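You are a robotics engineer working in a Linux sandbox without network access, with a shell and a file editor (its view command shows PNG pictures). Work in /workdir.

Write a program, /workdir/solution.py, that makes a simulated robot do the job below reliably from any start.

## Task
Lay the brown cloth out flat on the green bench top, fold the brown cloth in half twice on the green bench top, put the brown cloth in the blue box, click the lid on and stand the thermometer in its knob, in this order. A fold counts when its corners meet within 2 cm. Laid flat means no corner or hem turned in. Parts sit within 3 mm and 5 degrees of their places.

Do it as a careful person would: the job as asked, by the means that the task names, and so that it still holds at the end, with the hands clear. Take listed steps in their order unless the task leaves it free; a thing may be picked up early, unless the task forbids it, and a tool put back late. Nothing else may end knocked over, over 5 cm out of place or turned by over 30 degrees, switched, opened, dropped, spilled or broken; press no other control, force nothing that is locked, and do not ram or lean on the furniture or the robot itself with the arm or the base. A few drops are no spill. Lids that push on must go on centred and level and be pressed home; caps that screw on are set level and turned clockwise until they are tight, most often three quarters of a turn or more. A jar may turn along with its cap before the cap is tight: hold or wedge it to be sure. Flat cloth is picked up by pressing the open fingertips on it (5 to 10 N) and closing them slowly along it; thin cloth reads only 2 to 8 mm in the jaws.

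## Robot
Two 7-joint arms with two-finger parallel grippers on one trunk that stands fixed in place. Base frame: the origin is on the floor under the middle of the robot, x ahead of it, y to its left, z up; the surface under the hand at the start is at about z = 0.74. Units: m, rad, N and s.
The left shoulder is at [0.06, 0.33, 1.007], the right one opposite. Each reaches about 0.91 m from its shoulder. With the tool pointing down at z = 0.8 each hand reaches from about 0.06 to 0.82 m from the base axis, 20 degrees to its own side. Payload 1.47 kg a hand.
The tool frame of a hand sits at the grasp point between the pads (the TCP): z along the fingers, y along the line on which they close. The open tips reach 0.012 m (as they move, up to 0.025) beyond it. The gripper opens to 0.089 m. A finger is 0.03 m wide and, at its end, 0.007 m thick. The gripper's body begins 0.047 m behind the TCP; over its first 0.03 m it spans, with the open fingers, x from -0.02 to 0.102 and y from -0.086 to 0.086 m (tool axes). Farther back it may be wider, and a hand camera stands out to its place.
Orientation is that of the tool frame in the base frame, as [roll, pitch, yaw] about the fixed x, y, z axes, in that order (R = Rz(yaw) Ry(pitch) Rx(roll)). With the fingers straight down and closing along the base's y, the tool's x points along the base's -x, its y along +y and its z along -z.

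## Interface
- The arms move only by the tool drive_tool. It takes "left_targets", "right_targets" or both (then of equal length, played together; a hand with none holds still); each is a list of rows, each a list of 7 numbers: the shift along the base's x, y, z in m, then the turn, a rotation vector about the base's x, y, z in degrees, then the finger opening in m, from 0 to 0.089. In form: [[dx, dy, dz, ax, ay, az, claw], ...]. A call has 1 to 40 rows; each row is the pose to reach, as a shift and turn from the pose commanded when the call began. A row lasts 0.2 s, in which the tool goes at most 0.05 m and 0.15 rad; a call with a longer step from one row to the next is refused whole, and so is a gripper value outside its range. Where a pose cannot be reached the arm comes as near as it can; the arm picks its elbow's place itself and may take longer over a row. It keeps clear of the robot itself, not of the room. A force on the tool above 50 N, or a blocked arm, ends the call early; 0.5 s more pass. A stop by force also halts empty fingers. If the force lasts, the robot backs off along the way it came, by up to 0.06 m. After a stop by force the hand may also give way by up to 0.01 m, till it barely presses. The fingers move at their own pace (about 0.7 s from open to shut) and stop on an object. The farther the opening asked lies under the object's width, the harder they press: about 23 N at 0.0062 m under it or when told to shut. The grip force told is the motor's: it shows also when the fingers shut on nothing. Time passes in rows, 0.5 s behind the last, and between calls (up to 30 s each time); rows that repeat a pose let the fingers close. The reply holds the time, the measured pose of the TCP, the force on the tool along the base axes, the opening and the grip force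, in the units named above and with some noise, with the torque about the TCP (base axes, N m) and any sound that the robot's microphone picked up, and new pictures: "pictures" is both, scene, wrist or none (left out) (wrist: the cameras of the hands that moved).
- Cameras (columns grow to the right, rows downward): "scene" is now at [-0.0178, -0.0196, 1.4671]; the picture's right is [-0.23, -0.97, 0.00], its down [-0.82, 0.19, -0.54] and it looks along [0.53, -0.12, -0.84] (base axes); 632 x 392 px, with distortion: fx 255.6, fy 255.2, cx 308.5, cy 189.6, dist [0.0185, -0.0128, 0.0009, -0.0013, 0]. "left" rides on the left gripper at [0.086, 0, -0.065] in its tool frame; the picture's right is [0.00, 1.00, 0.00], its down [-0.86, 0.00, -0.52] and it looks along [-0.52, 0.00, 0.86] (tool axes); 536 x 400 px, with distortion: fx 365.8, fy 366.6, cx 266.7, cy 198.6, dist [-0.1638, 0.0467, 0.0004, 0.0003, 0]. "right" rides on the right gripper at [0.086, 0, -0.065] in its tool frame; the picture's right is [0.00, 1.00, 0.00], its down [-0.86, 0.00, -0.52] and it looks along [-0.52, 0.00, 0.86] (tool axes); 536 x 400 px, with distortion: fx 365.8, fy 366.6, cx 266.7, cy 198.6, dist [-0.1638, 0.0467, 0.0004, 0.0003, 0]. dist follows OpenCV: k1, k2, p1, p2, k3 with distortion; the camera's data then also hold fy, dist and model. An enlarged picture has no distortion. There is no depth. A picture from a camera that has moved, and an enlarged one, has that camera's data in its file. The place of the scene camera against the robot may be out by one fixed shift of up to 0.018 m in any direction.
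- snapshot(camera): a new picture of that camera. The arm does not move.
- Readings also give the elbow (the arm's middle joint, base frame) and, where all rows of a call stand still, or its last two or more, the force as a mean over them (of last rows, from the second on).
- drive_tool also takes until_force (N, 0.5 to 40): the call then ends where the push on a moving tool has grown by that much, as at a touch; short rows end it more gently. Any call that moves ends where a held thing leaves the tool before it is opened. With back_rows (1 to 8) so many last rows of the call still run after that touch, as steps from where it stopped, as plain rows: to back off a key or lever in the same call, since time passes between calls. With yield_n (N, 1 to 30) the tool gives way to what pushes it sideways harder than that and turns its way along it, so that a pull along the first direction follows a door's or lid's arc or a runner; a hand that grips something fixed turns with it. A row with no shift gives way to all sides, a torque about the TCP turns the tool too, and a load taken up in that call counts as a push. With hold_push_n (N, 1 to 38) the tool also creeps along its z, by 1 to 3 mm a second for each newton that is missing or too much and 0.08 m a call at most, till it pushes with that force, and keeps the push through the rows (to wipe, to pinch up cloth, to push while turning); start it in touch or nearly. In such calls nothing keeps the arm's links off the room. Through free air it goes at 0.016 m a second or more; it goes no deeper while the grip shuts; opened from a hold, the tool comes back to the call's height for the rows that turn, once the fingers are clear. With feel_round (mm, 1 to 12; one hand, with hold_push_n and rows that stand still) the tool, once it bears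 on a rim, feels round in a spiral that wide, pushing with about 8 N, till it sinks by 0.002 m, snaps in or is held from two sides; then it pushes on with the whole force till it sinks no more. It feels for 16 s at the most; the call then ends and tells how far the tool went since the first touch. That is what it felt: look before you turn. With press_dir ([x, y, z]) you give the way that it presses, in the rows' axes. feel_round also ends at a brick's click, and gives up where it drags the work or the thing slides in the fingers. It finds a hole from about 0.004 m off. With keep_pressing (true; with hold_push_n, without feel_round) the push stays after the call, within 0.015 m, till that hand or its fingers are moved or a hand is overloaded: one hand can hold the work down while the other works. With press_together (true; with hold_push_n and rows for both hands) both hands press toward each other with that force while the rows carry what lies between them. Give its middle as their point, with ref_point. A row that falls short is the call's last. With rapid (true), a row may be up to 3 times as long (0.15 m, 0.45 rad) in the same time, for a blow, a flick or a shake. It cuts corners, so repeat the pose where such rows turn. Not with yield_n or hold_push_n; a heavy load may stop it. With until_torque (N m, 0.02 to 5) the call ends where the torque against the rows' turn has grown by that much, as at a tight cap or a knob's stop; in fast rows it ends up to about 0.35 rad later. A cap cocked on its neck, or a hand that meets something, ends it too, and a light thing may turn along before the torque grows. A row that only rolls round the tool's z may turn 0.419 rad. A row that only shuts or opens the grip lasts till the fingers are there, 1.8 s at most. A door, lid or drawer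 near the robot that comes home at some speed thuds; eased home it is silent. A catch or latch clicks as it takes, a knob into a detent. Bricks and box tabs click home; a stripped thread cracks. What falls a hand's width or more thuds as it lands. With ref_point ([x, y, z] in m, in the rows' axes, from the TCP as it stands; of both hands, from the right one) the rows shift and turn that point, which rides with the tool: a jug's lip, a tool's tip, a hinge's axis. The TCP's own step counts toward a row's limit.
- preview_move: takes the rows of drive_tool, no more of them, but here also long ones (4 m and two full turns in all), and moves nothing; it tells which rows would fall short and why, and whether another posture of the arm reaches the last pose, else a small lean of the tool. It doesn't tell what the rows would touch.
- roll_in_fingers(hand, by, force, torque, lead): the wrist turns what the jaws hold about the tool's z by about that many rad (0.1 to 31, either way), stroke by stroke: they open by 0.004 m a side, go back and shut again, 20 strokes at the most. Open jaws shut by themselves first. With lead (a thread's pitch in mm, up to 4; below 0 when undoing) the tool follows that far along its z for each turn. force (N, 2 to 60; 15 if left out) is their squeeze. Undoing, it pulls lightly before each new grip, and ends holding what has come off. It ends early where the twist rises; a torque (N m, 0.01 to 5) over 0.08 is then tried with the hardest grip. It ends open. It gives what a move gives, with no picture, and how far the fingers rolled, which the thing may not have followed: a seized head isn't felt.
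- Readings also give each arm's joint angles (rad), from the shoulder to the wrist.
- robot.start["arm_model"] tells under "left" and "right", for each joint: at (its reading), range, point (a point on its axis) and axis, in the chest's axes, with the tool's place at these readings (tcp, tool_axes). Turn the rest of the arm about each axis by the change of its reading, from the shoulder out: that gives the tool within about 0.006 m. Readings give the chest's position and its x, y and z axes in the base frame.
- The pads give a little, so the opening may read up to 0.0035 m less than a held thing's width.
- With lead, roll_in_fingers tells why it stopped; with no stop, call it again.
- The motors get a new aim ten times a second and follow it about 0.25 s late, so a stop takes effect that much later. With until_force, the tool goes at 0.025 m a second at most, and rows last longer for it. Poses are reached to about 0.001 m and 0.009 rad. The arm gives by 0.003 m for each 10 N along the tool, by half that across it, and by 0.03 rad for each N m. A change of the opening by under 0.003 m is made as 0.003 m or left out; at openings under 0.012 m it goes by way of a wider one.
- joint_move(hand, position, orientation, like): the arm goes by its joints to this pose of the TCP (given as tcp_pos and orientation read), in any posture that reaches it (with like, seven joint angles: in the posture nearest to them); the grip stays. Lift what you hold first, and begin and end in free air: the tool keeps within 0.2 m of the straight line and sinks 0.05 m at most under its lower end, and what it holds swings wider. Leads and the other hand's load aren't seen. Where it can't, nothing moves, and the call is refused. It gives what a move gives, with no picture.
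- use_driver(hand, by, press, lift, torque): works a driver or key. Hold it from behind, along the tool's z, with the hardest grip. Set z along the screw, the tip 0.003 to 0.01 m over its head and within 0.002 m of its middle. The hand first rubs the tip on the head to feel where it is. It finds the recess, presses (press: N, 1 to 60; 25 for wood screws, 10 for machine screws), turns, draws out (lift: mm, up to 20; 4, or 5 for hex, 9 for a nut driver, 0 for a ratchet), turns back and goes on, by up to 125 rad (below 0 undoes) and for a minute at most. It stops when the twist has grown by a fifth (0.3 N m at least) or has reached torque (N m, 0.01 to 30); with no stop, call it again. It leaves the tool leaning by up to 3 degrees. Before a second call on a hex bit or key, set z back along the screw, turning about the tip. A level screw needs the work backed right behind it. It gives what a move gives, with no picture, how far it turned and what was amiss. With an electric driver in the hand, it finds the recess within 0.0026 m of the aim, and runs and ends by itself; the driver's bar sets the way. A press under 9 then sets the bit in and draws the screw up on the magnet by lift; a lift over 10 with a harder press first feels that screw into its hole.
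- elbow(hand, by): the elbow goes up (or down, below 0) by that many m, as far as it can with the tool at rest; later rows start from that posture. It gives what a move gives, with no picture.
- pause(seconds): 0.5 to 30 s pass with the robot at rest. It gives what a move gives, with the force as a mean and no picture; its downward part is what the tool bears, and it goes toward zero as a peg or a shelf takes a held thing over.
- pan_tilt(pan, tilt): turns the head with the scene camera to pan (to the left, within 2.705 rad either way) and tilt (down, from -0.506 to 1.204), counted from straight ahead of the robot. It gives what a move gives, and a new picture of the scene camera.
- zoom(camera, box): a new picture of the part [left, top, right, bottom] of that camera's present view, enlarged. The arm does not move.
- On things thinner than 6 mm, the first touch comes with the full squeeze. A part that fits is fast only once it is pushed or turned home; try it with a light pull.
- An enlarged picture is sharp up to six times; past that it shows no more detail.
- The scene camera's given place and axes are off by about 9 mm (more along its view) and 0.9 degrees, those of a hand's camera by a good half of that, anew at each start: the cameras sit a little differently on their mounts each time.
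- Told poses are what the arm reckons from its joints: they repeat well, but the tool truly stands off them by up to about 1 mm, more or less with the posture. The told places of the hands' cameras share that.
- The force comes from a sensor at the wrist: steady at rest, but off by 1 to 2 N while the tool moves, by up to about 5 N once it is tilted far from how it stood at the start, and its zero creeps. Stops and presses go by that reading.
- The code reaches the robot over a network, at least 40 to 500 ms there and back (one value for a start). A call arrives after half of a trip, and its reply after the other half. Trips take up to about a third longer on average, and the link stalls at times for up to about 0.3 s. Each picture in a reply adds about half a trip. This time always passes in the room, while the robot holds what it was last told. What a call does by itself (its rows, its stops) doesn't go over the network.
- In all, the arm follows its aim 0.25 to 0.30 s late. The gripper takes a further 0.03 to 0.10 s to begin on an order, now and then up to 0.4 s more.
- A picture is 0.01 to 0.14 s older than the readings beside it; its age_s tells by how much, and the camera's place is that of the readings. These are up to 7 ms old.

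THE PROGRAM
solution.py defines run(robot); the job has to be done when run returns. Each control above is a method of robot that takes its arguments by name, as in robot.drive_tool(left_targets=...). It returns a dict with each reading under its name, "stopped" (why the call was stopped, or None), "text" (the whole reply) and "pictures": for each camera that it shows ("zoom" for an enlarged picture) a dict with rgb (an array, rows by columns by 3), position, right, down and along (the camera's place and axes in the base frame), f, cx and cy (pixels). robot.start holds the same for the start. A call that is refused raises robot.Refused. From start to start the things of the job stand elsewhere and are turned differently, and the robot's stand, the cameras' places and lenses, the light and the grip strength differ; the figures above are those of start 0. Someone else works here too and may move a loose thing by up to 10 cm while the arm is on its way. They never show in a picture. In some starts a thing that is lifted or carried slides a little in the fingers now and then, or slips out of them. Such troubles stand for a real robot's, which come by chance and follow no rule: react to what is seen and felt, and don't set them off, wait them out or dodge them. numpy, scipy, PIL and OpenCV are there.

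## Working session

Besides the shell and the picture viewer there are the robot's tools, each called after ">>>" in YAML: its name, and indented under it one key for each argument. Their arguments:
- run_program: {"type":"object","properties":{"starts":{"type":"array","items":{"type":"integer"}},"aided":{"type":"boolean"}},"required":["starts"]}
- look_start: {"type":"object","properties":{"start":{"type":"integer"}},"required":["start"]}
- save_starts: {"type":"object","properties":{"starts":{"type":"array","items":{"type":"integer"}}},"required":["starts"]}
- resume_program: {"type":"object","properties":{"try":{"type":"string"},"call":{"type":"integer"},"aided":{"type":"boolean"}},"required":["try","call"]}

Start 0 reads:
time_s: 0.0
left_tcp_pos: [0.4506, 0.106, 1.0086]
left_orientation: [-3.142, 0.0, -3.142]
left_contact_force: [0.0, 0.0, 0.0]
left_torque: [0.0, 0.0, 0.0]
left_grip_width: 0.0889
left_gripper_force: 0.0
left_joint angles: [0.475, -0.087, 0.044, 2.018, 0.003, 1.211, -2.623]
left_elbow: [0.0829, 0.316, 1.303]
right_tcp_pos: [0.423, -0.3153, 1.0534]
right_orientation: [-3.141, 0.0, 3.141]
right_contact_force: [0.0, 0.0, 0.0]
right_torque: [0.0, 0.0, 0.0]
right_grip_width: 0.0889
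right_gripper_force: 0.1
right_joint angles: [1.072, -0.613, -0.777, 2.157, -0.417, 1.457, -2.698]
right_elbow: [0.0261, -0.4692, 1.268]
chest position: [-0.0001, -0.0001, 1.0071]
chest axes: [[1.0, -0.0002, 0.0], [0.0002, 1.0, 0.0], [0.0, 0.0, 1.0]]
head pan, tilt: [-0.229, 0.998]
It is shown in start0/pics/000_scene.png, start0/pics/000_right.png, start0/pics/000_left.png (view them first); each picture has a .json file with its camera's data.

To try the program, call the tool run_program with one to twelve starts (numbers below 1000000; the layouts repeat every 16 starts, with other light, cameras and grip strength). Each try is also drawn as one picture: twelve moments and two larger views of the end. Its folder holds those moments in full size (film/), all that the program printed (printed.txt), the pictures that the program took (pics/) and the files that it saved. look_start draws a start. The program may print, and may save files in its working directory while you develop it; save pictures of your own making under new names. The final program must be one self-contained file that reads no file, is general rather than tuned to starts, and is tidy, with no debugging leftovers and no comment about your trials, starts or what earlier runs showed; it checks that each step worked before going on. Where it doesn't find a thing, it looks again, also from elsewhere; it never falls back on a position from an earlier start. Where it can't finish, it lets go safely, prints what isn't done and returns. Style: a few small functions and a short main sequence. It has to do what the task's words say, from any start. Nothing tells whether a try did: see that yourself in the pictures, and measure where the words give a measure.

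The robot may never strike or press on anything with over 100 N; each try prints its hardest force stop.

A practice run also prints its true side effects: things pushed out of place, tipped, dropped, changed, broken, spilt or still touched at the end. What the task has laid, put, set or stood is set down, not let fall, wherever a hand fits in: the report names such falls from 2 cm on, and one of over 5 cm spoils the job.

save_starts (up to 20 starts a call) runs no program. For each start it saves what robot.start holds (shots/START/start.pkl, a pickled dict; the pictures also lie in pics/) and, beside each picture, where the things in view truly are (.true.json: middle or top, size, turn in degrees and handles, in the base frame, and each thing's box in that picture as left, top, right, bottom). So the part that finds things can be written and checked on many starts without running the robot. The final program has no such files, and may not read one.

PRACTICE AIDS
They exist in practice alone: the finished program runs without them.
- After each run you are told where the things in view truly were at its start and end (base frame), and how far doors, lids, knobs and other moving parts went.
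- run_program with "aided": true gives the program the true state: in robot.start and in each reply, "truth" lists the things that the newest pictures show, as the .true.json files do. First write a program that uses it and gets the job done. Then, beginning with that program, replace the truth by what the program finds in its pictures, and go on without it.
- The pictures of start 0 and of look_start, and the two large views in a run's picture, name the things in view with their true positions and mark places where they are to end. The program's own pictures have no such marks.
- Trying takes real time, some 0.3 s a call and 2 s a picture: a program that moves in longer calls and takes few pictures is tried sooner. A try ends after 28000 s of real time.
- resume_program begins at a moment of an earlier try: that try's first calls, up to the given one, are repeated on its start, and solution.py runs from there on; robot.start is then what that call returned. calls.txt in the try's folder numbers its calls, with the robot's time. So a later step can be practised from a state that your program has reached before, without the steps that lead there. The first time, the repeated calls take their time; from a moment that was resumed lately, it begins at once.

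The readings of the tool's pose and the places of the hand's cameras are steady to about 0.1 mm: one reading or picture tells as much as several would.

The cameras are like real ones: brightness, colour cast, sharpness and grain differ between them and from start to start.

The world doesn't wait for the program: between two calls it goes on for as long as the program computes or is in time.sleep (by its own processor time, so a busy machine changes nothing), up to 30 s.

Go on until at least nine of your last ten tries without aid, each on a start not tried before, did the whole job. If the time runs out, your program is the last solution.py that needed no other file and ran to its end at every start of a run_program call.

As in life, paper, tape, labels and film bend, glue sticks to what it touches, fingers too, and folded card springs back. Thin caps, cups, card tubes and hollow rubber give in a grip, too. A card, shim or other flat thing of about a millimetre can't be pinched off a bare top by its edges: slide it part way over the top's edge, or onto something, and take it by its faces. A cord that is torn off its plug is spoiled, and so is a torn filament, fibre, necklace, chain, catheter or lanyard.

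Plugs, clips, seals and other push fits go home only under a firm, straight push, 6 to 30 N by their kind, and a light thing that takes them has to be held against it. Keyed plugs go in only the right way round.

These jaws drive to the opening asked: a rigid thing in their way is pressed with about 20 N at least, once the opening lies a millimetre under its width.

```bash
cd /workdir; ls -laR . | head -50; for f in start0/pics/*.json; do echo $f; cat $f; echo; done; python3 -V; nproc; free -g
```

```text
.:
total 16
drwxr-xr-x  4 agent agent 4096 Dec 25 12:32 .
drwxr-xr-x 22 root  root  4096 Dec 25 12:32 ..
drwxr-xr-x  2 agent agent 4096 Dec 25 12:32 pics
drwxr-xr-x  3 agent agent 4096 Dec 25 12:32 start0

./pics:
total 8
drwxr-xr-x 2 agent agent 4096 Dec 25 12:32 .
drwxr-xr-x 4 agent agent 4096 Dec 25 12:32 ..

./start0:
total 12
drwxr-xr-x 3 agent agent 4096 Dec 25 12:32 .
drwxr-xr-x 4 agent agent 4096 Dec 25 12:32 ..
drwxr-xr-x 2 agent agent 4096 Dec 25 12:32 pics

./start0/pics:
total 800
drwxr-xr-x 2 agent agent   4096 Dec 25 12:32 .
drwxr-xr-x 3 agent agent   4096 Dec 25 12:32 ..
-rw-r--r-- 1 agent agent    274 Jan  1  1970 000_left.json
-rw-r--r-- 1 agent agent 235265 Jan  1  1970 000_left.png
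-rw-r--r-- 1 agent agent    275 Jan  1  1970 000_right.json
-rw-r--r-- 1 agent agent 241569 Jan  1  1970 000_right.png
-rw-r--r-- 1 agent agent    280 Jan  1  1970 000_scene.json
-rw-r--r-- 1 agent agent 315441 Jan  1  1970 000_scene.png
start0/pics/000_left.json
{"position": [0.3651, 0.1057, 1.0742], "right": [0.0005, 1.0, 0.0003], "down": [0.8558, -0.0006, 0.5174], "along": [0.5174, -0.0001, -0.8558], "f": 365.8, "cx": 266.7, "cy": 198.6, "fy": 366.6, "dist": [-0.1638, 0.0467, 0.0004, 0.0003, 0], "model": "radial", "age_s": 0.024}
start0/pics/000_right.json
{"position": [0.3365, -0.3144, 1.1172], "right": [0.0014, 1.0, 0.0002], "down": [0.8554, -0.0013, 0.5181], "along": [0.5181, -0.0005, -0.8554], "f": 365.8, "cx": 266.7, "cy": 198.6, "fy": 366.6, "dist": [-0.1638, 0.0467, 0.0004, 0.0003, 0], "model": "radial", "age_s": 0.031}
start0/pics/000_scene.json
{"position": [-0.0178, -0.0196, 1.4671], "right": [-0.2271, -0.9739, 0.0], "down": [-0.8183, 0.1909, -0.5421], "along": [0.5279, -0.1231, -0.8403], "f": 255.6, "cx": 308.5, "cy": 189.6, "fy": 255.2, "dist": [0.0185, -0.0128, 0.0009, -0.0013, 0], "model": "radial", "age_s": 0.047}
Python 3.13.15
2
               total        used        free      shared  buff/cache   available
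Mem:               3           0           3           0           0           3
Swap:              0           0           0
```

View /workdir/start0/pics/000_scene.png

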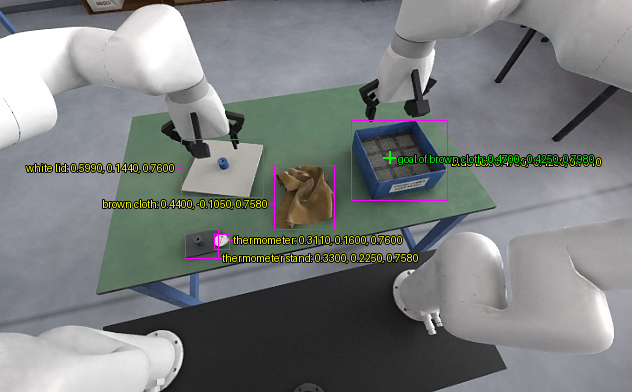

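View /workdir/start0/pics/000_right.png

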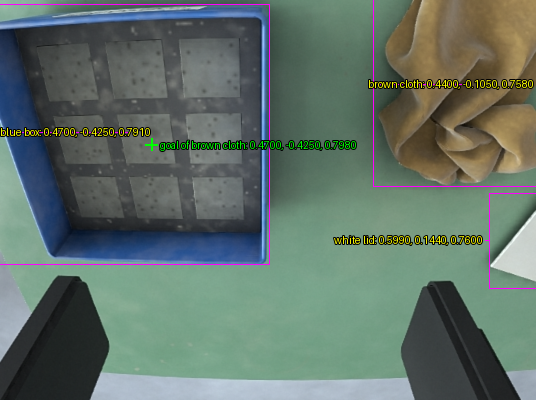

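View /workdir/start0/pics/000_left.png

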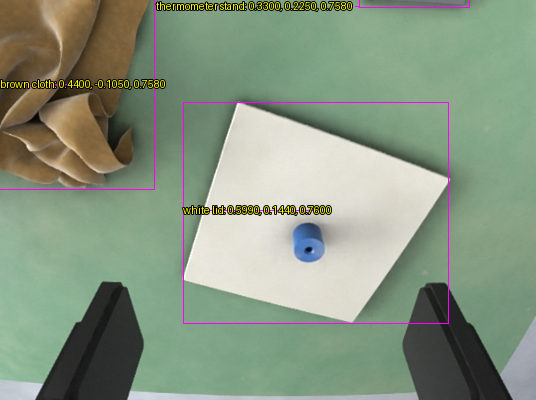

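>>> save_starts:
  starts: [0,1,2,3,4,5,6,7,8,9,10,11,12,13,14,15]

```text
shots/0: start.pkl, pics/000_scene.true.json, pics/000_right.true.json, pics/000_left.true.json
shots/1: start.pkl, pics/000_scene.true.json, pics/000_right.true.json, pics/000_left.true.json
shots/2: start.pkl, pics/000_scene.true.json, pics/000_right.true.json, pics/000_left.true.json
shots/3: start.pkl, pics/000_scene.true.json, pics/000_right.true.json, pics/000_left.true.json
shots/4: start.pkl, pics/000_scene.true.json, pics/000_right.true.json, pics/000_left.true.json
shots/5: start.pkl, pics/000_scene.true.json, pics/000_right.true.json, pics/000_left.true.json
shots/6: start.pkl, pics/000_scene.true.json, pics/000_right.true.json, pics/000_left.true.json
shots/7: start.pkl, pics/000_scene.true.json, pics/000_right.true.json, pics/000_left.true.json
shots/8: start.pkl, pics/000_scene.true.json, pics/000_right.true.json, pics/000_left.true.json
shots/9: start.pkl, pics/000_scene.true.json, pics/000_right.true.json, pics/000_left.true.json
shots/10: start.pkl, pics/000_scene.true.json, pics/000_right.true.json, pics/000_left.true.json
shots/11: start.pkl, pics/000_scene.true.json, pics/000_right.true.json, pics/000_left.true.json
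shots/12: start.pkl, pics/000_scene.true.json, pics/000_right.true.json, pics/000_left.true.json
shots/13: start.pkl, pics/000_scene.true.json, pics/000_right.true.json, pics/000_left.true.json
shots/14: start.pkl, pics/000_scene.true.json, pics/000_right.true.json, pics/000_left.true.json
shots/15: start.pkl, pics/000_scene.true.json, pics/000_right.true.json, pics/000_left.true.json
```

```bash
cd /workdir; ls -R shots/0; cat shots/0/pics/000_scene.true.json; echo; python3 -c "
import pickle
d=pickle.load(open('shots/0/start.pkl','rb'))
for k,v in d.items():
    if k=='pictures':
        for c,p in v.items(): print(c,{a:(b.shape if a=='rgb' else b) for a,b in p.items()})
    else: print(k,repr(v))
"; pip list 2>/dev/null
```

```text
shots/0:
pics
start.pkl

shots/0/pics:
000_left.json
000_left.png
000_left.true.json
000_right.json
000_right.png
000_right.true.json
000_scene.json
000_scene.png
000_scene.true.json
{"time_s": 0.0, "things": [{"name": "brown cloth", "centre": [0.44, -0.105, 0.758], "corners": [[0.54, -0.074, 0.744], [0.345, 0.009, 0.742], [0.323, -0.166, 0.75], [0.497, -0.181, 0.773]], "top_z": 0.8, "own_corners": [[0.477, -0.031, 0.741], [0.545, -0.1, 0.742], [0.331, -0.171, 0.741], [0.345, 0.009, 0.742]], "lies_open": 0.33, "box": [274, 165, 334, 229]}, {"name": "green bench top", "top": [0.6, -0.1, 0.74], "size": [1.18, 0.68], "yaw": -90.0}, {"name": "blue box", "top": [0.47, -0.425, 0.798], "size": [0.212, 0.212], "yaw": -90.0}, {"name": "thermometer", "centre": [0.311, 0.16, 0.76], "size": [0.04, 0.04, 0.04], "yaw": 68.0, "tilt": 0, "foot_top_z": [0.74, 0.78], "box": [214, 234, 229, 249]}, {"name": "white lid", "centre": [0.599, 0.144, 0.76], "size": [0.23, 0.23, 0.04], "yaw": 70.0, "tilt": 0, "foot_top_z": [0.74, 0.78], "box": [181, 139, 263, 197]},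 {"name": "blue box", "centre": [0.47, -0.425, 0.791], "size": [0.224, 0.224, 0.102], "yaw": -90.0, "tilt": 0, "foot_top_z": [0.74, 0.842], "box": [351, 120, 447, 200]}, {"name": "thermometer stand", "centre": [0.33, 0.225, 0.758], "size": [0.09, 0.07, 0.036], "yaw": -90.0, "tilt": 0, "foot_top_z": [0.74, 0.776], "box": [185, 229, 218, 258]}]}
stopped None
text 'time_s: 0.0\nleft_tcp_pos: [0.4506, 0.106, 1.0086]\nleft_orientation: [-3.142, 0.0, -3.142]\nleft_contact_force: [0.0, 0.0, 0.0]\nleft_torque: [0.0, 0.0, 0.0]\nleft_grip_width: 0.0889\nleft_gripper_force: 0.0\nleft_joint angles: [0.475, -0.087, 0.044, 2.018, 0.003, 1.211, -2.623]\nleft_elbow: [0.0829, 0.316, 1.303]\nright_tcp_pos: [0.423, -0.3153, 1.0534]\nright_orientation: [-3.141, 0.0, 3.141]\nright_contact_force: [0.0, 0.0, 0.0]\nright_torque: [0.0, 0.0, 0.0]\nright_grip_width: 0.0889\nright_gripper_force: 0.1\nright_joint angles: [1.072, -0.613, -0.777, 2.157, -0.417, 1.457, -2.698]\nright_elbow: [0.0261, -0.4692, 1.268]\nchest position: [-0.0001, -0.0001, 1.0071]\nchest axes: [[1.0, -0.0002, 0.0], [0.0002, 1.0, 0.0], [0.0, 0.0, 1.0]]\nhead pan, tilt: [-0.229, 0.998]'
time_s 0.0
left_tcp_pos [0.4506, 0.106, 1.0086]
left_orientation [-3.142, 0.0, -3.142]
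left_contact_force [0.0, 0.0, 0.0]
left_torque [0.0, 0.0, 0.0]
left_grip_width 0.0889
left_gripper_force 0.0
left_joint angles [0.475, -0.087, 0.044, 2.018, 0.003, 1.211, -2.623]
left_elbow [0.0829, 0.316, 1.303]
right_tcp_pos [0.423, -0.3153, 1.0534]
right_orientation [-3.141, 0.0, 3.141]
right_contact_force [0.0, 0.0, 0.0]
right_torque [0.0, 0.0, 0.0]
right_grip_width 0.0889
right_gripper_force 0.1
right_joint angles [1.072, -0.613, -0.777, 2.157, -0.417, 1.457, -2.698]
right_elbow [0.0261, -0.4692, 1.268]
chest position [-0.0001, -0.0001, 1.0071]
chest axes [[1.0, -0.0002, 0.0], [0.0002, 1.0, 0.0], [0.0, 0.0, 1.0]]
head pan, tilt [-0.229, 0.998]
scene {'position': array([-0.0178, -0.0196,  1.4671]), 'right': array([-0.2271, -0.9739,  0.    ]), 'down': array([-0.8183,  0.1909, -0.5421]), 'along': array([ 0.5279, -0.1231, -0.8403]), 'f': 255.6, 'cx': 308.5, 'cy': 189.6, 'fy': 255.2, 'dist': array([ 0.0185, -0.0128,  0.0009, -0.0013,  0.    ]), 'model': 'radial', 'age_s': 0.047, 'rgb': (392, 632, 3)}
right {'position': array([ 0.3365, -0.3144,  1.1172]), 'right': array([1.4e-03, 1.0e+00, 2.0e-04]), 'down': array([ 0.8554, -0.0013,  0.5181]), 'along': array([ 5.181e-01, -5.000e-04, -8.554e-01]), 'f': 365.8, 'cx': 266.7, 'cy': 198.6, 'fy': 366.6, 'dist': array([-0.1638,  0.0467,  0.0004,  0.0003,  0.    ]), 'model': 'radial', 'age_s': 0.031, 'rgb': (400, 536, 3)}
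left {'position': array([0.3651, 0.1057, 1.0742]), 'right': array([5.e-04, 1.e+00, 3.e-04]), 'down': array([ 8.558e-01, -6.000e-04,  5.174e-01]), 'along': array([ 5.174e-01, -1.000e-04, -8.558e-01]), 'f': 365.8, 'cx': 266.7, 'cy': 198.6, 'fy': 366.6, 'dist': array([-0.1638,  0.0467,  0.0004,  0.0003,  0.    ]), 'model': 'radial', 'age_s': 0.024, 'rgb': (400, 536, 3)}
arm_model {'left': {'at': [0.4749, -0.08762, 0.04398, 2.01778, 0.00384, 1.21196, -2.62375], 'range': [[-3.05433, 3.05433], [-2.02458, 2.05949], [-3.05433, 3.05433], [-0.05236, 3.15905], [-3.05433, 3.05433], [-1.65806, 3.10669], [-3.05433, 3.05433]], 'point': [[0.06, 0.33, 0.0], [0.06, 0.33, 0.0], [0.0372, 0.3417, 0.2919], [0.0826, 0.3158, 0.2965], [0.3848, 0.1435, 0.2486], [0.3848, 0.1435, 0.2486], [0.4509, 0.106, 0.1515]], 'axis': [[0.0, 0.0, -1.0], [0.4572, 0.8894, 0.0], [0.0778, -0.04, -0.9962], [0.4957, 0.8685, 0.0038], [-0.8137, 0.4628, 0.3517], [0.4945, 0.8692, 0.0003], [0.0003, -0.0005, 1.0]], 'slides': [False, False, False, False, False, False, False], 'tcp': [0.4508, 0.1061, 0.0017], 'tool_axes': [[-1.0, -0.0006, 0.0003], [-0.0006, 1.0, 0.0005], [-0.0003, 0.0005, -1.0]]}, 'right': {'at': [1.07111, -0.61261, -0.77737, 2.15758, -0.41766, 1.45805, -2.69863], 'range': [[-3.05433, 3.05433], [-2.02458, 2.05949], [-3.05433, 3.05433], [-0.05236, 3.15905], [-3.05433, 3.05433], [-1.65806, 3.10669], [-3.05433, 3.05433]], 'point': [[0.06, -0.33, 0.0], [0.06, -0.33, 0.0], [-0.0207, -0.4779, 0.2397], [0.0263, -0.4687, 0.2612], [0.3544, -0.3479, 0.2934], [0.3544, -0.3479, 0.2934], [0.4231, -0.3152, 0.1964]], 'axis': [[0.0, 0.0, 1.0], [-0.8777, 0.4792, 0.0], [-0.2755, -0.5047, 0.8181], [-0.3506, 0.8452, 0.4034], [0.8979, 0.4258, -0.1117], [-0.4285, 0.9036, 0.0003], [0.0005, 0.0006, -1.0]], 'slides': [False, False,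 False, False, False, False, False], 'tcp': [0.4232, -0.3151, 0.0466], 'tool_axes': [[-1.0, 0.0002, -0.0005], [0.0002, 1.0, 0.0006], [0.0005, 0.0006, -1.0]]}}
```

```bash
cd /workdir; python3 -c "
from PIL import Image
import numpy as np
for j in range(4):
    im=Image.new('RGB',(632*2,392*2))
    for i in range(4):
        im.paste(Image.open(f'shots/{j*4+i}/pics/000_scene.png'),((i%2)*632,(i//2)*392))
    im.save(f'pics/m{j}.png')
"
python3 -c "
import json
for s in range(16):
    d=json.load(open(f'shots/{s}/pics/000_scene.true.json'))
    print(s)
    for t in (d if isinstance(d,list) else d.get('things',d)):
        print('   ',t)
"
```

```text
0
    {'name': 'brown cloth', 'centre': [0.44, -0.105, 0.758], 'corners': [[0.54, -0.074, 0.744], [0.345, 0.009, 0.742], [0.323, -0.166, 0.75], [0.497, -0.181, 0.773]], 'top_z': 0.8, 'own_corners': [[0.477, -0.031, 0.741], [0.545, -0.1, 0.742], [0.331, -0.171, 0.741], [0.345, 0.009, 0.742]], 'lies_open': 0.33, 'box': [274, 165, 334, 229]}
    {'name': 'green bench top', 'top': [0.6, -0.1, 0.74], 'size': [1.18, 0.68], 'yaw': -90.0}
    {'name': 'blue box', 'top': [0.47, -0.425, 0.798], 'size': [0.212, 0.212], 'yaw': -90.0}
    {'name': 'thermometer', 'centre': [0.311, 0.16, 0.76], 'size': [0.04, 0.04, 0.04], 'yaw': 68.0, 'tilt': 0, 'foot_top_z': [0.74, 0.78], 'box': [214, 234, 229, 249]}
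    {'name': 'white lid', 'centre': [0.599, 0.144, 0.76], 'size': [0.23, 0.23, 0.04], 'yaw': 70.0, 'tilt': 0, 'foot_top_z': [0.74, 0.78], 'box': [181, 139, 263, 197]}
    {'name': 'blue box', 'centre': [0.47, -0.425, 0.791], 'size': [0.224, 0.224, 0.102], 'yaw': -90.0, 'tilt': 0, 'foot_top_z': [0.74, 0.842], 'box': [351, 120, 447, 200]}
    {'name': 'thermometer stand', 'centre': [0.33, 0.225, 0.758], 'size': [0.09, 0.07, 0.036], 'yaw': -90.0, 'tilt': 0, 'foot_top_z': [0.74, 0.776], 'box': [185, 229, 218, 258]}
1
    {'name': 'brown cloth', 'centre': [0.533, 0.068, 0.755], 'corners': [[0.641, 0.072, 0.745], [0.57, 0.171, 0.745], [0.393, 0.095, 0.754], [0.475, -0.058, 0.741]], 'top_z': 0.791, 'own_corners': [[0.577, 0.116, 0.741], [0.644, 0.084, 0.744], [0.451, -0.044, 0.741], [0.462, 0.175, 0.742]], 'lies_open': 0.37, 'box': [265, 164, 343, 228]}
    {'name': 'green bench top', 'top': [0.65, 0.05, 0.74], 'size': [1.18, 0.68], 'yaw': -90.0}
    {'name': 'blue box', 'top': [0.52, -0.275, 0.798], 'size': [0.212, 0.212], 'yaw': -90.0}
    {'name': 'thermometer', 'centre': [0.434, 0.282, 0.76], 'size': [0.04, 0.04, 0.04], 'yaw': -84.0, 'tilt': 180, 'foot_top_z': [0.74, 0.78], 'box': [220, 206, 234, 220]}
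    {'name': 'white lid', 'centre': [0.706, 0.415, 0.76], 'size': [0.23, 0.23, 0.04], 'yaw': -58.0, 'tilt': 0, 'foot_top_z': [0.74, 0.78], 'box': [167, 117, 250, 180]}
    {'name': 'blue box', 'centre': [0.52, -0.275, 0.791], 'size': [0.224, 0.224, 0.102], 'yaw': -90.0, 'tilt': 0, 'foot_top_z': [0.74, 0.842], 'box': [374, 150, 475, 234]}
    {'name': 'thermometer stand', 'centre': [0.386, 0.375, 0.758], 'size': [0.09, 0.07, 0.036], 'yaw': -94.0, 'tilt': 0, 'foot_top_z': [0.74, 0.776], 'box': [172, 214, 212, 240]}
2
    {'name': 'brown cloth', 'centre': [0.513, -0.011, 0.757], 'corners': [[0.611, -0.054, 0.75], [0.486, 0.124, 0.741], [0.388, 0.055, 0.743], [0.395, -0.075, 0.751]], 'top_z': 0.797, 'own_corners': [[0.579, 0.024, 0.741], [0.617, -0.043, 0.747], [0.4, -0.076, 0.741], [0.486, 0.124, 0.741]], 'lies_open': 0.35, 'box': [287, 174, 360, 242]}
    {'name': 'green bench top', 'top': [0.7, 0.05, 0.74], 'size': [1.18, 0.68], 'yaw': -90.0}
    {'name': 'blue box', 'top': [0.57, -0.275, 0.798], 'size': [0.212, 0.212], 'yaw': -90.0}
    {'name': 'thermometer', 'centre': [0.541, 0.241, 0.76], 'size': [0.04, 0.04, 0.04], 'yaw': -147.0, 'tilt': 0, 'foot_top_z': [0.74, 0.78], 'box': [245, 179, 259, 192]}
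    {'name': 'white lid', 'centre': [0.756, 0.336, 0.76], 'size': [0.23, 0.23, 0.04], 'yaw': 8.0, 'tilt': 0, 'foot_top_z': [0.74, 0.78], 'box': [203, 121, 272, 167]}
    {'name': 'blue box', 'centre': [0.57, -0.275, 0.791], 'size': [0.224, 0.224, 0.102], 'yaw': -90.0, 'tilt': 0, 'foot_top_z': [0.74, 0.842], 'box': [377, 146, 474, 228]}
    {'name': 'thermometer stand', 'centre': [0.43, 0.375, 0.758], 'size': [0.09, 0.07, 0.036], 'yaw': -90.0, 'tilt': 0, 'foot_top_z': [0.74, 0.776], 'box': [183, 206, 220, 228]}
3
    {'name': 'brown cloth', 'centre': [0.485, 0.02, 0.756], 'corners': [[0.575, -0.014, 0.751], [0.555, 0.093, 0.747], [0.391, 0.104, 0.742], [0.404, -0.063, 0.741]], 'top_z': 0.79, 'own_corners': [[0.538, 0.059, 0.741], [0.59, 0.013, 0.741], [0.404, -0.063, 0.741], [0.453, 0.128, 0.742]], 'lies_open': 0.29, 'box': [289, 183, 347, 242]}
    {'name': 'green bench top', 'top': [0.65, 0.05, 0.74], 'size': [1.18, 0.68], 'yaw': -90.0}
    {'name': 'blue box', 'top': [0.52, -0.275, 0.798], 'size': [0.212, 0.212], 'yaw': -90.0}
    {'name': 'thermometer', 'centre': [0.421, 0.217, 0.76], 'size': [0.04, 0.04, 0.04], 'yaw': 108.0, 'tilt': 0, 'foot_top_z': [0.74, 0.78], 'box': [253, 208, 266, 220]}
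    {'name': 'white lid', 'centre': [0.707, 0.322, 0.76], 'size': [0.23, 0.23, 0.04], 'yaw': 110.0, 'tilt': 0, 'foot_top_z': [0.74, 0.78], 'box': [221, 132, 284, 181]}
    {'name': 'thermometer stand', 'centre': [0.38, 0.375, 0.758], 'size': [0.09, 0.07, 0.036], 'yaw': -90.0, 'tilt': 0, 'foot_top_z': [0.74, 0.776], 'box': [194, 214, 228, 237]}
    {'name': 'blue box', 'centre': [0.52, -0.275, 0.791], 'size': [0.224, 0.224, 0.102], 'yaw': -90.0, 'tilt': 0, 'foot_top_z': [0.74, 0.842], 'box': [373, 162, 464, 240]}
4
    {'name': 'brown cloth', 'centre': [0.487, -0.034, 0.757], 'corners': [[0.548, -0.106, 0.774], [0.565, 0.031, 0.753], [0.397, 0.055, 0.741], [0.388, -0.139, 0.741]], 'top_z': 0.801, 'own_corners': [[0.529, 0.016, 0.741], [0.589, -0.031, 0.741], [0.406, -0.157, 0.742], [0.424, 0.081, 0.742]], 'lies_open': 0.33, 'box': [269, 171, 352, 233]}
    {'name': 'green bench top', 'top': [0.6, 0.0, 0.74], 'size': [1.18, 0.68], 'yaw': -90.0}
    {'name': 'blue box', 'top': [0.47, -0.325, 0.798], 'size': [0.212, 0.212], 'yaw': -90.0}
    {'name': 'thermometer', 'centre': [0.302, 0.284, 0.768], 'size': [0.04, 0.04, 0.04], 'yaw': 79.0, 'tilt': 0, 'foot_top_z': [0.748, 0.788], 'box': [172, 246, 191, 263]}
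    {'name': 'white lid', 'centre': [0.588, 0.375, 0.76], 'size': [0.23, 0.23, 0.04], 'yaw': 116.0, 'tilt': 0, 'foot_top_z': [0.74, 0.78], 'box': [130, 139, 223, 217]}
    {'name': 'thermometer stand', 'centre': [0.324, 0.321, 0.758], 'size': [0.09, 0.07, 0.036], 'yaw': -111.0, 'tilt': 0, 'foot_top_z': [0.74, 0.776], 'box': [150, 236, 197, 272]}
    {'name': 'blue box', 'centre': [0.47, -0.325, 0.791], 'size': [0.224, 0.224, 0.102], 'yaw': -90.0, 'tilt': 0, 'foot_top_z': [0.74, 0.842], 'box': [362, 149, 470, 234]}
5
    {'name': 'brown cloth', 'centre': [0.443, -0.038, 0.755], 'corners': [[0.521, 0.024, 0.75], [0.33, 0.042, 0.742], [0.353, -0.106, 0.741], [0.541, -0.068, 0.751]], 'top_z': 0.789, 'own_corners': [[0.5, 0.003, 0.741], [0.547, -0.057, 0.749], [0.336, -0.086, 0.741], [0.395, 0.085, 0.742]], 'lies_open': 0.3, 'box': [291, 179, 357, 241]}
    {'name': 'green bench top', 'top': [0.6, 0.0, 0.74], 'size': [1.18, 0.68], 'yaw': -90.0}
    {'name': 'blue box', 'top': [0.47, -0.325, 0.798], 'size': [0.212, 0.212], 'yaw': -90.0}
    {'name': 'thermometer', 'centre': [0.325, 0.114, 0.76], 'size': [0.04, 0.04, 0.04], 'yaw': 130.0, 'tilt': 180, 'foot_top_z': [0.74, 0.78], 'box': [272, 232, 286, 246]}
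    {'name': 'white lid', 'centre': [0.54, 0.387, 0.76], 'size': [0.23, 0.23, 0.04], 'yaw': 111.0, 'tilt': 0, 'foot_top_z': [0.74, 0.78], 'box': [168, 149, 245, 217]}
    {'name': 'thermometer stand', 'centre': [0.309, 0.218, 0.758], 'size': [0.09, 0.07, 0.036], 'yaw': -95.0, 'tilt': 0, 'foot_top_z': [0.74, 0.776], 'box': [224, 231, 261, 257]}
    {'name': 'blue box', 'centre': [0.47, -0.325, 0.791], 'size': [0.224, 0.224, 0.102], 'yaw': -90.0, 'tilt': 0, 'foot_top_z': [0.74, 0.842], 'box': [379, 155, 480, 233]}
6
    {'name': 'brown cloth', 'centre': [0.515, 0.082, 0.756], 'corners': [[0.62, 0.104, 0.745], [0.442, 0.183, 0.75], [0.389, 0.047, 0.742], [0.45, -0.022, 0.741]], 'top_z': 0.792, 'own_corners': [[0.569, 0.121, 0.741], [0.618, 0.088, 0.752], [0.45, -0.022, 0.741], [0.506, 0.191, 0.742]], 'lies_open': 0.33, 'box': [250, 170, 330, 245]}
    {'name': 'green bench top', 'top': [0.65, 0.05, 0.74], 'size': [1.18, 0.68], 'yaw': -90.0}
    {'name': 'blue box', 'top': [0.52, -0.275, 0.798], 'size': [0.212, 0.212], 'yaw': -90.0}
    {'name': 'thermometer', 'centre': [0.492, 0.308, 0.76], 'size': [0.04, 0.04, 0.04], 'yaw': 58.0, 'tilt': 0, 'foot_top_z': [0.74, 0.78], 'box': [197, 190, 213, 205]}
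    {'name': 'white lid', 'centre': [0.773, 0.264, 0.76], 'size': [0.23, 0.23, 0.04], 'yaw': -107.0, 'tilt': 0, 'foot_top_z': [0.74, 0.78], 'box': [193, 102, 292, 167]}
    {'name': 'blue box', 'centre': [0.52, -0.275, 0.791], 'size': [0.224, 0.224, 0.102], 'yaw': -90.0, 'tilt': 0, 'foot_top_z': [0.74, 0.842], 'box': [383, 152, 499, 251]}
    {'name': 'thermometer stand', 'centre': [0.38, 0.375, 0.758], 'size': [0.09, 0.07, 0.036], 'yaw': -90.0, 'tilt': 0, 'foot_top_z': [0.74, 0.776], 'box': [145, 225, 192, 254]}
7
    {'name': 'brown cloth', 'centre': [0.442, 0.07, 0.758], 'corners': [[0.495, 0.151, 0.741], [0.354, 0.171, 0.742], [0.33, -0.022, 0.748], [0.486, -0.008, 0.763]], 'top_z': 0.809, 'own_corners': [[0.457, 0.14, 0.741], [0.532, 0.1, 0.741], [0.34, -0.013, 0.741], [0.354, 0.171, 0.742]], 'lies_open': 0.31, 'box': [250, 184, 319, 249]}
    {'name': 'green bench top', 'top': [0.6, 0.05, 0.74], 'size': [1.18, 0.68], 'yaw': -90.0}
    {'name': 'blue box', 'top': [0.47, -0.275, 0.798], 'size': [0.212, 0.212], 'yaw': -90.0}
    {'name': 'thermometer', 'centre': [0.291, 0.289, 0.76], 'size': [0.04, 0.04, 0.04], 'yaw': -15.0, 'tilt': 180, 'foot_top_z': [0.74, 0.78], 'box': [192, 249, 210, 265]}
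    {'name': 'white lid', 'centre': [0.652, 0.374, 0.76], 'size': [0.23, 0.23, 0.04], 'yaw': 45.0, 'tilt': 0, 'foot_top_z': [0.74, 0.78], 'box': [153, 123, 249, 195]}
    {'name': 'blue box', 'centre': [0.47, -0.275, 0.791], 'size': [0.224, 0.224, 0.102], 'yaw': -90.0, 'tilt': 0, 'foot_top_z': [0.74, 0.842], 'box': [361, 155, 463, 238]}
    {'name': 'thermometer stand', 'centre': [0.341, 0.375, 0.758], 'size': [0.09, 0.07, 0.036], 'yaw': -81.0, 'tilt': 0, 'foot_top_z': [0.74, 0.776], 'box': [155, 226, 193, 255]}
8
    {'name': 'brown cloth', 'centre': [0.397, 0.034, 0.757], 'corners': [[0.497, 0.054, 0.743], [0.318, 0.139, 0.745], [0.296, -0.025, 0.741], [0.471, -0.03, 0.748]], 'top_z': 0.8, 'own_corners': [[0.457, 0.062, 0.741], [0.497, -0.005, 0.743], [0.279, 0.01, 0.741], [0.369, 0.16, 0.742]], 'lies_open': 0.31, 'box': [262, 174, 343, 251]}
    {'name': 'green bench top', 'top': [0.55, 0.05, 0.74], 'size': [1.18, 0.68], 'yaw': -90.0}
    {'name': 'blue box', 'top': [0.42, -0.275, 0.798], 'size': [0.212, 0.212], 'yaw': -90.0}
    {'name': 'thermometer', 'centre': [0.298, 0.465, 0.76], 'size': [0.04, 0.04, 0.04], 'yaw': 0.0, 'tilt': 0, 'foot_top_z': [0.74, 0.78], 'box': [125, 216, 144, 232]}
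    {'name': 'white lid', 'centre': [0.584, 0.379, 0.76], 'size': [0.23, 0.23, 0.04], 'yaw': -17.0, 'tilt': 0, 'foot_top_z': [0.74, 0.78], 'box': [146, 110, 252, 185]}
    {'name': 'blue box', 'centre': [0.42, -0.275, 0.791], 'size': [0.224, 0.224, 0.102], 'yaw': -90.0, 'tilt': 0, 'foot_top_z': [0.74, 0.842], 'box': [379, 151, 492, 250]}
    {'name': 'thermometer stand', 'centre': [0.28, 0.375, 0.758], 'size': [0.09, 0.07, 0.036], 'yaw': -90.0, 'tilt': 0, 'foot_top_z': [0.74, 0.776], 'box': [149, 223, 194, 253]}
9
    {'name': 'brown cloth', 'centre': [0.428, 0.004, 0.756], 'corners': [[0.536, 0.022, 0.745], [0.495, 0.084, 0.753], [0.312, 0.053, 0.742], [0.363, -0.115, 0.741]], 'top_z': 0.792, 'own_corners': [[0.463, 0.061, 0.741], [0.537, 0.034, 0.744], [0.334, -0.088, 0.743], [0.336, 0.098, 0.742]], 'lies_open': 0.32, 'box': [288, 178, 376, 255]}
    {'name': 'green bench top', 'top': [0.6, 0.05, 0.74], 'size': [1.18, 0.68], 'yaw': -90.0}
    {'name': 'blue box', 'top': [0.47, -0.275, 0.798], 'size': [0.212, 0.212], 'yaw': -90.0}
    {'name': 'thermometer', 'centre': [0.362, 0.386, 0.768], 'size': [0.04, 0.04, 0.04], 'yaw': -112.0, 'tilt': 0, 'foot_top_z': [0.748, 0.788], 'box': [161, 209, 180, 226]}
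    {'name': 'white lid', 'centre': [0.626, 0.288, 0.76], 'size': [0.23, 0.23, 0.04], 'yaw': 164.0, 'tilt': 0, 'foot_top_z': [0.74, 0.78], 'box': [179, 119, 286, 188]}
    {'name': 'blue box', 'centre': [0.47, -0.275, 0.791], 'size': [0.224, 0.224, 0.102], 'yaw': -90.0, 'tilt': 0, 'foot_top_z': [0.74, 0.842], 'box': [390, 146, 509, 248]}
    {'name': 'thermometer stand', 'centre': [0.372, 0.415, 0.758], 'size': [0.09, 0.07, 0.036], 'yaw': -94.0, 'tilt': 0, 'foot_top_z': [0.74, 0.776], 'box': [142, 206, 187, 236]}
10
    {'name': 'brown cloth', 'centre': [0.505, 0.051, 0.755], 'corners': [[0.602, 0.122, 0.755], [0.436, 0.173, 0.742], [0.38, -0.008, 0.744], [0.604, 0.011, 0.745]], 'top_z': 0.796, 'own_corners': [[0.572, 0.099, 0.743], [0.612, 0.021, 0.743], [0.38, -0.008, 0.744], [0.436, 0.173, 0.742]], 'lies_open': 0.33, 'box': [268, 172, 336, 235]}
    {'name': 'green bench top', 'top': [0.65, 0.05, 0.74], 'size': [1.18, 0.68], 'yaw': -90.0}
    {'name': 'blue box', 'top': [0.52, -0.275, 0.798], 'size': [0.212, 0.212], 'yaw': -90.0}
    {'name': 'thermometer', 'centre': [0.445, 0.469, 0.76], 'size': [0.04, 0.04, 0.04], 'yaw': -170.0, 'tilt': 0, 'foot_top_z': [0.74, 0.78], 'box': [167, 194, 181, 207]}
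    {'name': 'white lid', 'centre': [0.701, 0.223, 0.76], 'size': [0.23, 0.23, 0.04], 'yaw': 80.0, 'tilt': 0, 'foot_top_z': [0.74, 0.78], 'box': [226, 128, 305, 183]}
    {'name': 'thermometer stand', 'centre': [0.38, 0.375, 0.758], 'size': [0.09, 0.07, 0.036], 'yaw': -90.0, 'tilt': 0, 'foot_top_z': [0.74, 0.776], 'box': [180, 214, 217, 237]}
    {'name': 'blue box', 'centre': [0.52, -0.275, 0.791], 'size': [0.224, 0.224, 0.102], 'yaw': -90.0, 'tilt': 0, 'foot_top_z': [0.74, 0.842], 'box': [371, 157, 465, 238]}
11
    {'name': 'brown cloth', 'centre': [0.58, 0.005, 0.756], 'corners': [[0.664, -0.024, 0.746], [0.652, 0.078, 0.741], [0.462, 0.073, 0.741], [0.493, -0.098, 0.742]], 'top_z': 0.799, 'own_corners': [[0.616, 0.06, 0.741], [0.668, 0.025, 0.741], [0.488, -0.059, 0.741], [0.506, 0.12, 0.742]], 'lies_open': 0.31, 'box': [266, 173, 328, 223]}
    {'name': 'green bench top', 'top': [0.7, 0.0, 0.74], 'size': [1.18, 0.68], 'yaw': -90.0}
    {'name': 'blue box', 'top': [0.57, -0.325, 0.798], 'size': [0.212, 0.212], 'yaw': -90.0}
    {'name': 'thermometer', 'centre': [0.431, 0.18, 0.76], 'size': [0.04, 0.04, 0.04], 'yaw': 160.0, 'tilt': 0, 'foot_top_z': [0.74, 0.78], 'box': [237, 220, 251, 233]}
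    {'name': 'white lid', 'centre': [0.677, 0.335, 0.76], 'size': [0.23, 0.23, 0.04], 'yaw': 147.0, 'tilt': 0, 'foot_top_z': [0.74, 0.78], 'box': [168, 150, 254, 210]}
    {'name': 'blue box', 'centre': [0.57, -0.325, 0.791], 'size': [0.224, 0.224, 0.102], 'yaw': -90.0, 'tilt': 0, 'foot_top_z': [0.74, 0.842], 'box': [352, 155, 435, 220]}
    {'name': 'thermometer stand', 'centre': [0.43, 0.325, 0.758], 'size': [0.09, 0.07, 0.036], 'yaw': -90.0, 'tilt': 0, 'foot_top_z': [0.74, 0.776], 'box': [185, 223, 217, 244]}
12
    {'name': 'brown cloth', 'centre': [0.55, 0.034, 0.756], 'corners': [[0.652, -0.006, 0.743], [0.619, 0.093, 0.75], [0.442, 0.113, 0.744], [0.436, -0.078, 0.743]], 'top_z': 0.792, 'own_corners': [[0.599, 0.068, 0.741], [0.645, 0.004, 0.741], [0.436, -0.078, 0.743], [0.498, 0.145, 0.742]], 'lies_open': 0.32, 'box': [287, 182, 350, 238]}
    {'name': 'green bench top', 'top': [0.7, 0.05, 0.74], 'size': [1.18, 0.68], 'yaw': -90.0}
    {'name': 'blue box', 'top': [0.57, -0.275, 0.798], 'size': [0.212, 0.212], 'yaw': -90.0}
    {'name': 'thermometer', 'centre': [0.478, 0.463, 0.76], 'size': [0.04, 0.04, 0.04], 'yaw': 168.0, 'tilt': 0, 'foot_top_z': [0.74, 0.78], 'box': [187, 201, 200, 213]}
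    {'name': 'white lid', 'centre': [0.755, 0.235, 0.76], 'size': [0.23, 0.23, 0.04], 'yaw': -170.0, 'tilt': 0, 'foot_top_z': [0.74, 0.78], 'box': [244, 142, 304, 184]}
    {'name': 'thermometer stand', 'centre': [0.43, 0.375, 0.758], 'size': [0.09, 0.07, 0.036], 'yaw': -90.0, 'tilt': 0, 'foot_top_z': [0.74, 0.776], 'box': [199, 216, 232, 237]}
    {'name': 'blue box', 'centre': [0.57, -0.275, 0.791], 'size': [0.224, 0.224, 0.102], 'yaw': -90.0, 'tilt': 0, 'foot_top_z': [0.74, 0.842], 'box': [373, 165, 460, 239]}
13
    {'name': 'brown cloth', 'centre': [0.411, 0.014, 0.757], 'corners': [[0.517, -0.005, 0.746], [0.404, 0.133, 0.742], [0.302, 0.09, 0.755], [0.296, -0.057, 0.741]], 'top_z': 0.795, 'own_corners': [[0.463, 0.066, 0.741], [0.521, 0.007, 0.744], [0.296, -0.057, 0.741], [0.404, 0.133, 0.742]], 'lies_open': 0.33, 'box': [254, 167, 333, 247]}
    {'name': 'green bench top', 'top': [0.55, 0.0, 0.74], 'size': [1.18, 0.68], 'yaw': -90.0}
    {'name': 'blue box', 'top': [0.42, -0.325, 0.798], 'size': [0.212, 0.212], 'yaw': -90.0}
    {'name': 'thermometer', 'centre': [0.254, 0.176, 0.76], 'size': [0.04, 0.04, 0.04], 'yaw': -153.0, 'tilt': 0, 'foot_top_z': [0.74, 0.78], 'box': [219, 243, 238, 262]}
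    {'name': 'white lid', 'centre': [0.499, 0.33, 0.76], 'size': [0.23, 0.23, 0.04], 'yaw': -118.0, 'tilt': 0, 'foot_top_z': [0.74, 0.78], 'box': [124, 133, 243, 223]}
    {'name': 'blue box', 'centre': [0.42, -0.325, 0.791], 'size': [0.224, 0.224, 0.102], 'yaw': -90.0, 'tilt': 0, 'foot_top_z': [0.74, 0.842], 'box': [378, 139, 498, 234]}
    {'name': 'thermometer stand', 'centre': [0.28, 0.325, 0.758], 'size': [0.09, 0.07, 0.036], 'yaw': -90.0, 'tilt': 0, 'foot_top_z': [0.74, 0.776], 'box': [147, 234, 192, 263]}
14
    {'name': 'brown cloth', 'centre': [0.406, -0.054, 0.758], 'corners': [[0.512, -0.066, 0.746], [0.469, 0.024, 0.753], [0.303, 0.027, 0.762], [0.281, -0.139, 0.743]], 'top_z': 0.789, 'own_corners': [[0.456, -0.012, 0.741], [0.514, -0.054, 0.742], [0.281, -0.139, 0.743], [0.395, 0.067, 0.741]], 'lies_open': 0.37, 'box': [291, 196, 383, 284]}
    {'name': 'green bench top', 'top': [0.6, 0.0, 0.74], 'size': [1.18, 0.68], 'yaw': -90.0}
    {'name': 'blue box', 'top': [0.47, -0.325, 0.798], 'size': [0.212, 0.212], 'yaw': -90.0}
    {'name': 'thermometer', 'centre': [0.366, 0.473, 0.76], 'size': [0.04, 0.04, 0.04], 'yaw': -21.0, 'tilt': 0, 'foot_top_z': [0.74, 0.78], 'box': [111, 229, 131, 246]}
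    {'name': 'white lid', 'centre': [0.605, 0.237, 0.76], 'size': [0.23, 0.23, 0.04], 'yaw': -66.0, 'tilt': 0, 'foot_top_z': [0.74, 0.78], 'box': [188, 131, 287, 212]}
    {'name': 'blue box', 'centre': [0.47, -0.325, 0.791], 'size': [0.224, 0.224, 0.102], 'yaw': -90.0, 'tilt': 0, 'foot_top_z': [0.74, 0.842], 'box': [393, 155, 517, 251]}
    {'name': 'thermometer stand', 'centre': [0.33, 0.325, 0.758], 'size': [0.09, 0.07, 0.036], 'yaw': -90.0, 'tilt': 0, 'foot_top_z': [0.74, 0.776], 'box': [159, 243, 205, 272]}
15
    {'name': 'brown cloth', 'centre': [0.506, -0.069, 0.756], 'corners': [[0.558, -0.141, 0.766], [0.574, -0.002, 0.741], [0.394, 0.001, 0.753], [0.454, -0.176, 0.741]], 'top_z': 0.804, 'own_corners': [[0.539, -0.022, 0.741], [0.604, -0.048, 0.746], [0.454, -0.176, 0.741], [0.43, 0.028, 0.742]], 'lies_open': 0.26, 'box': [297, 179, 362, 235]}
    {'name': 'green bench top', 'top': [0.65, -0.05, 0.74], 'size': [1.18, 0.68], 'yaw': -90.0}
    {'name': 'blue box', 'top': [0.52, -0.375, 0.798], 'size': [0.212, 0.212], 'yaw': -90.0}
    {'name': 'thermometer', 'centre': [0.334, 0.334, 0.752], 'size': [0.04, 0.04, 0.04], 'yaw': 69.0, 'tilt': 57, 'foot_top_z': [0.721, 0.784], 'box': [177, 250, 194, 266]}
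    {'name': 'white lid', 'centre': [0.672, 0.248, 0.76], 'size': [0.23, 0.23, 0.04], 'yaw': 156.0, 'tilt': 0, 'foot_top_z': [0.74, 0.78], 'box': [187, 139, 278, 202]}
    {'name': 'blue box', 'centre': [0.52, -0.375, 0.791], 'size': [0.224, 0.224, 0.102], 'yaw': -90.0, 'tilt': 0, 'foot_top_z': [0.74, 0.842], 'box': [380, 151, 482, 229]}
```

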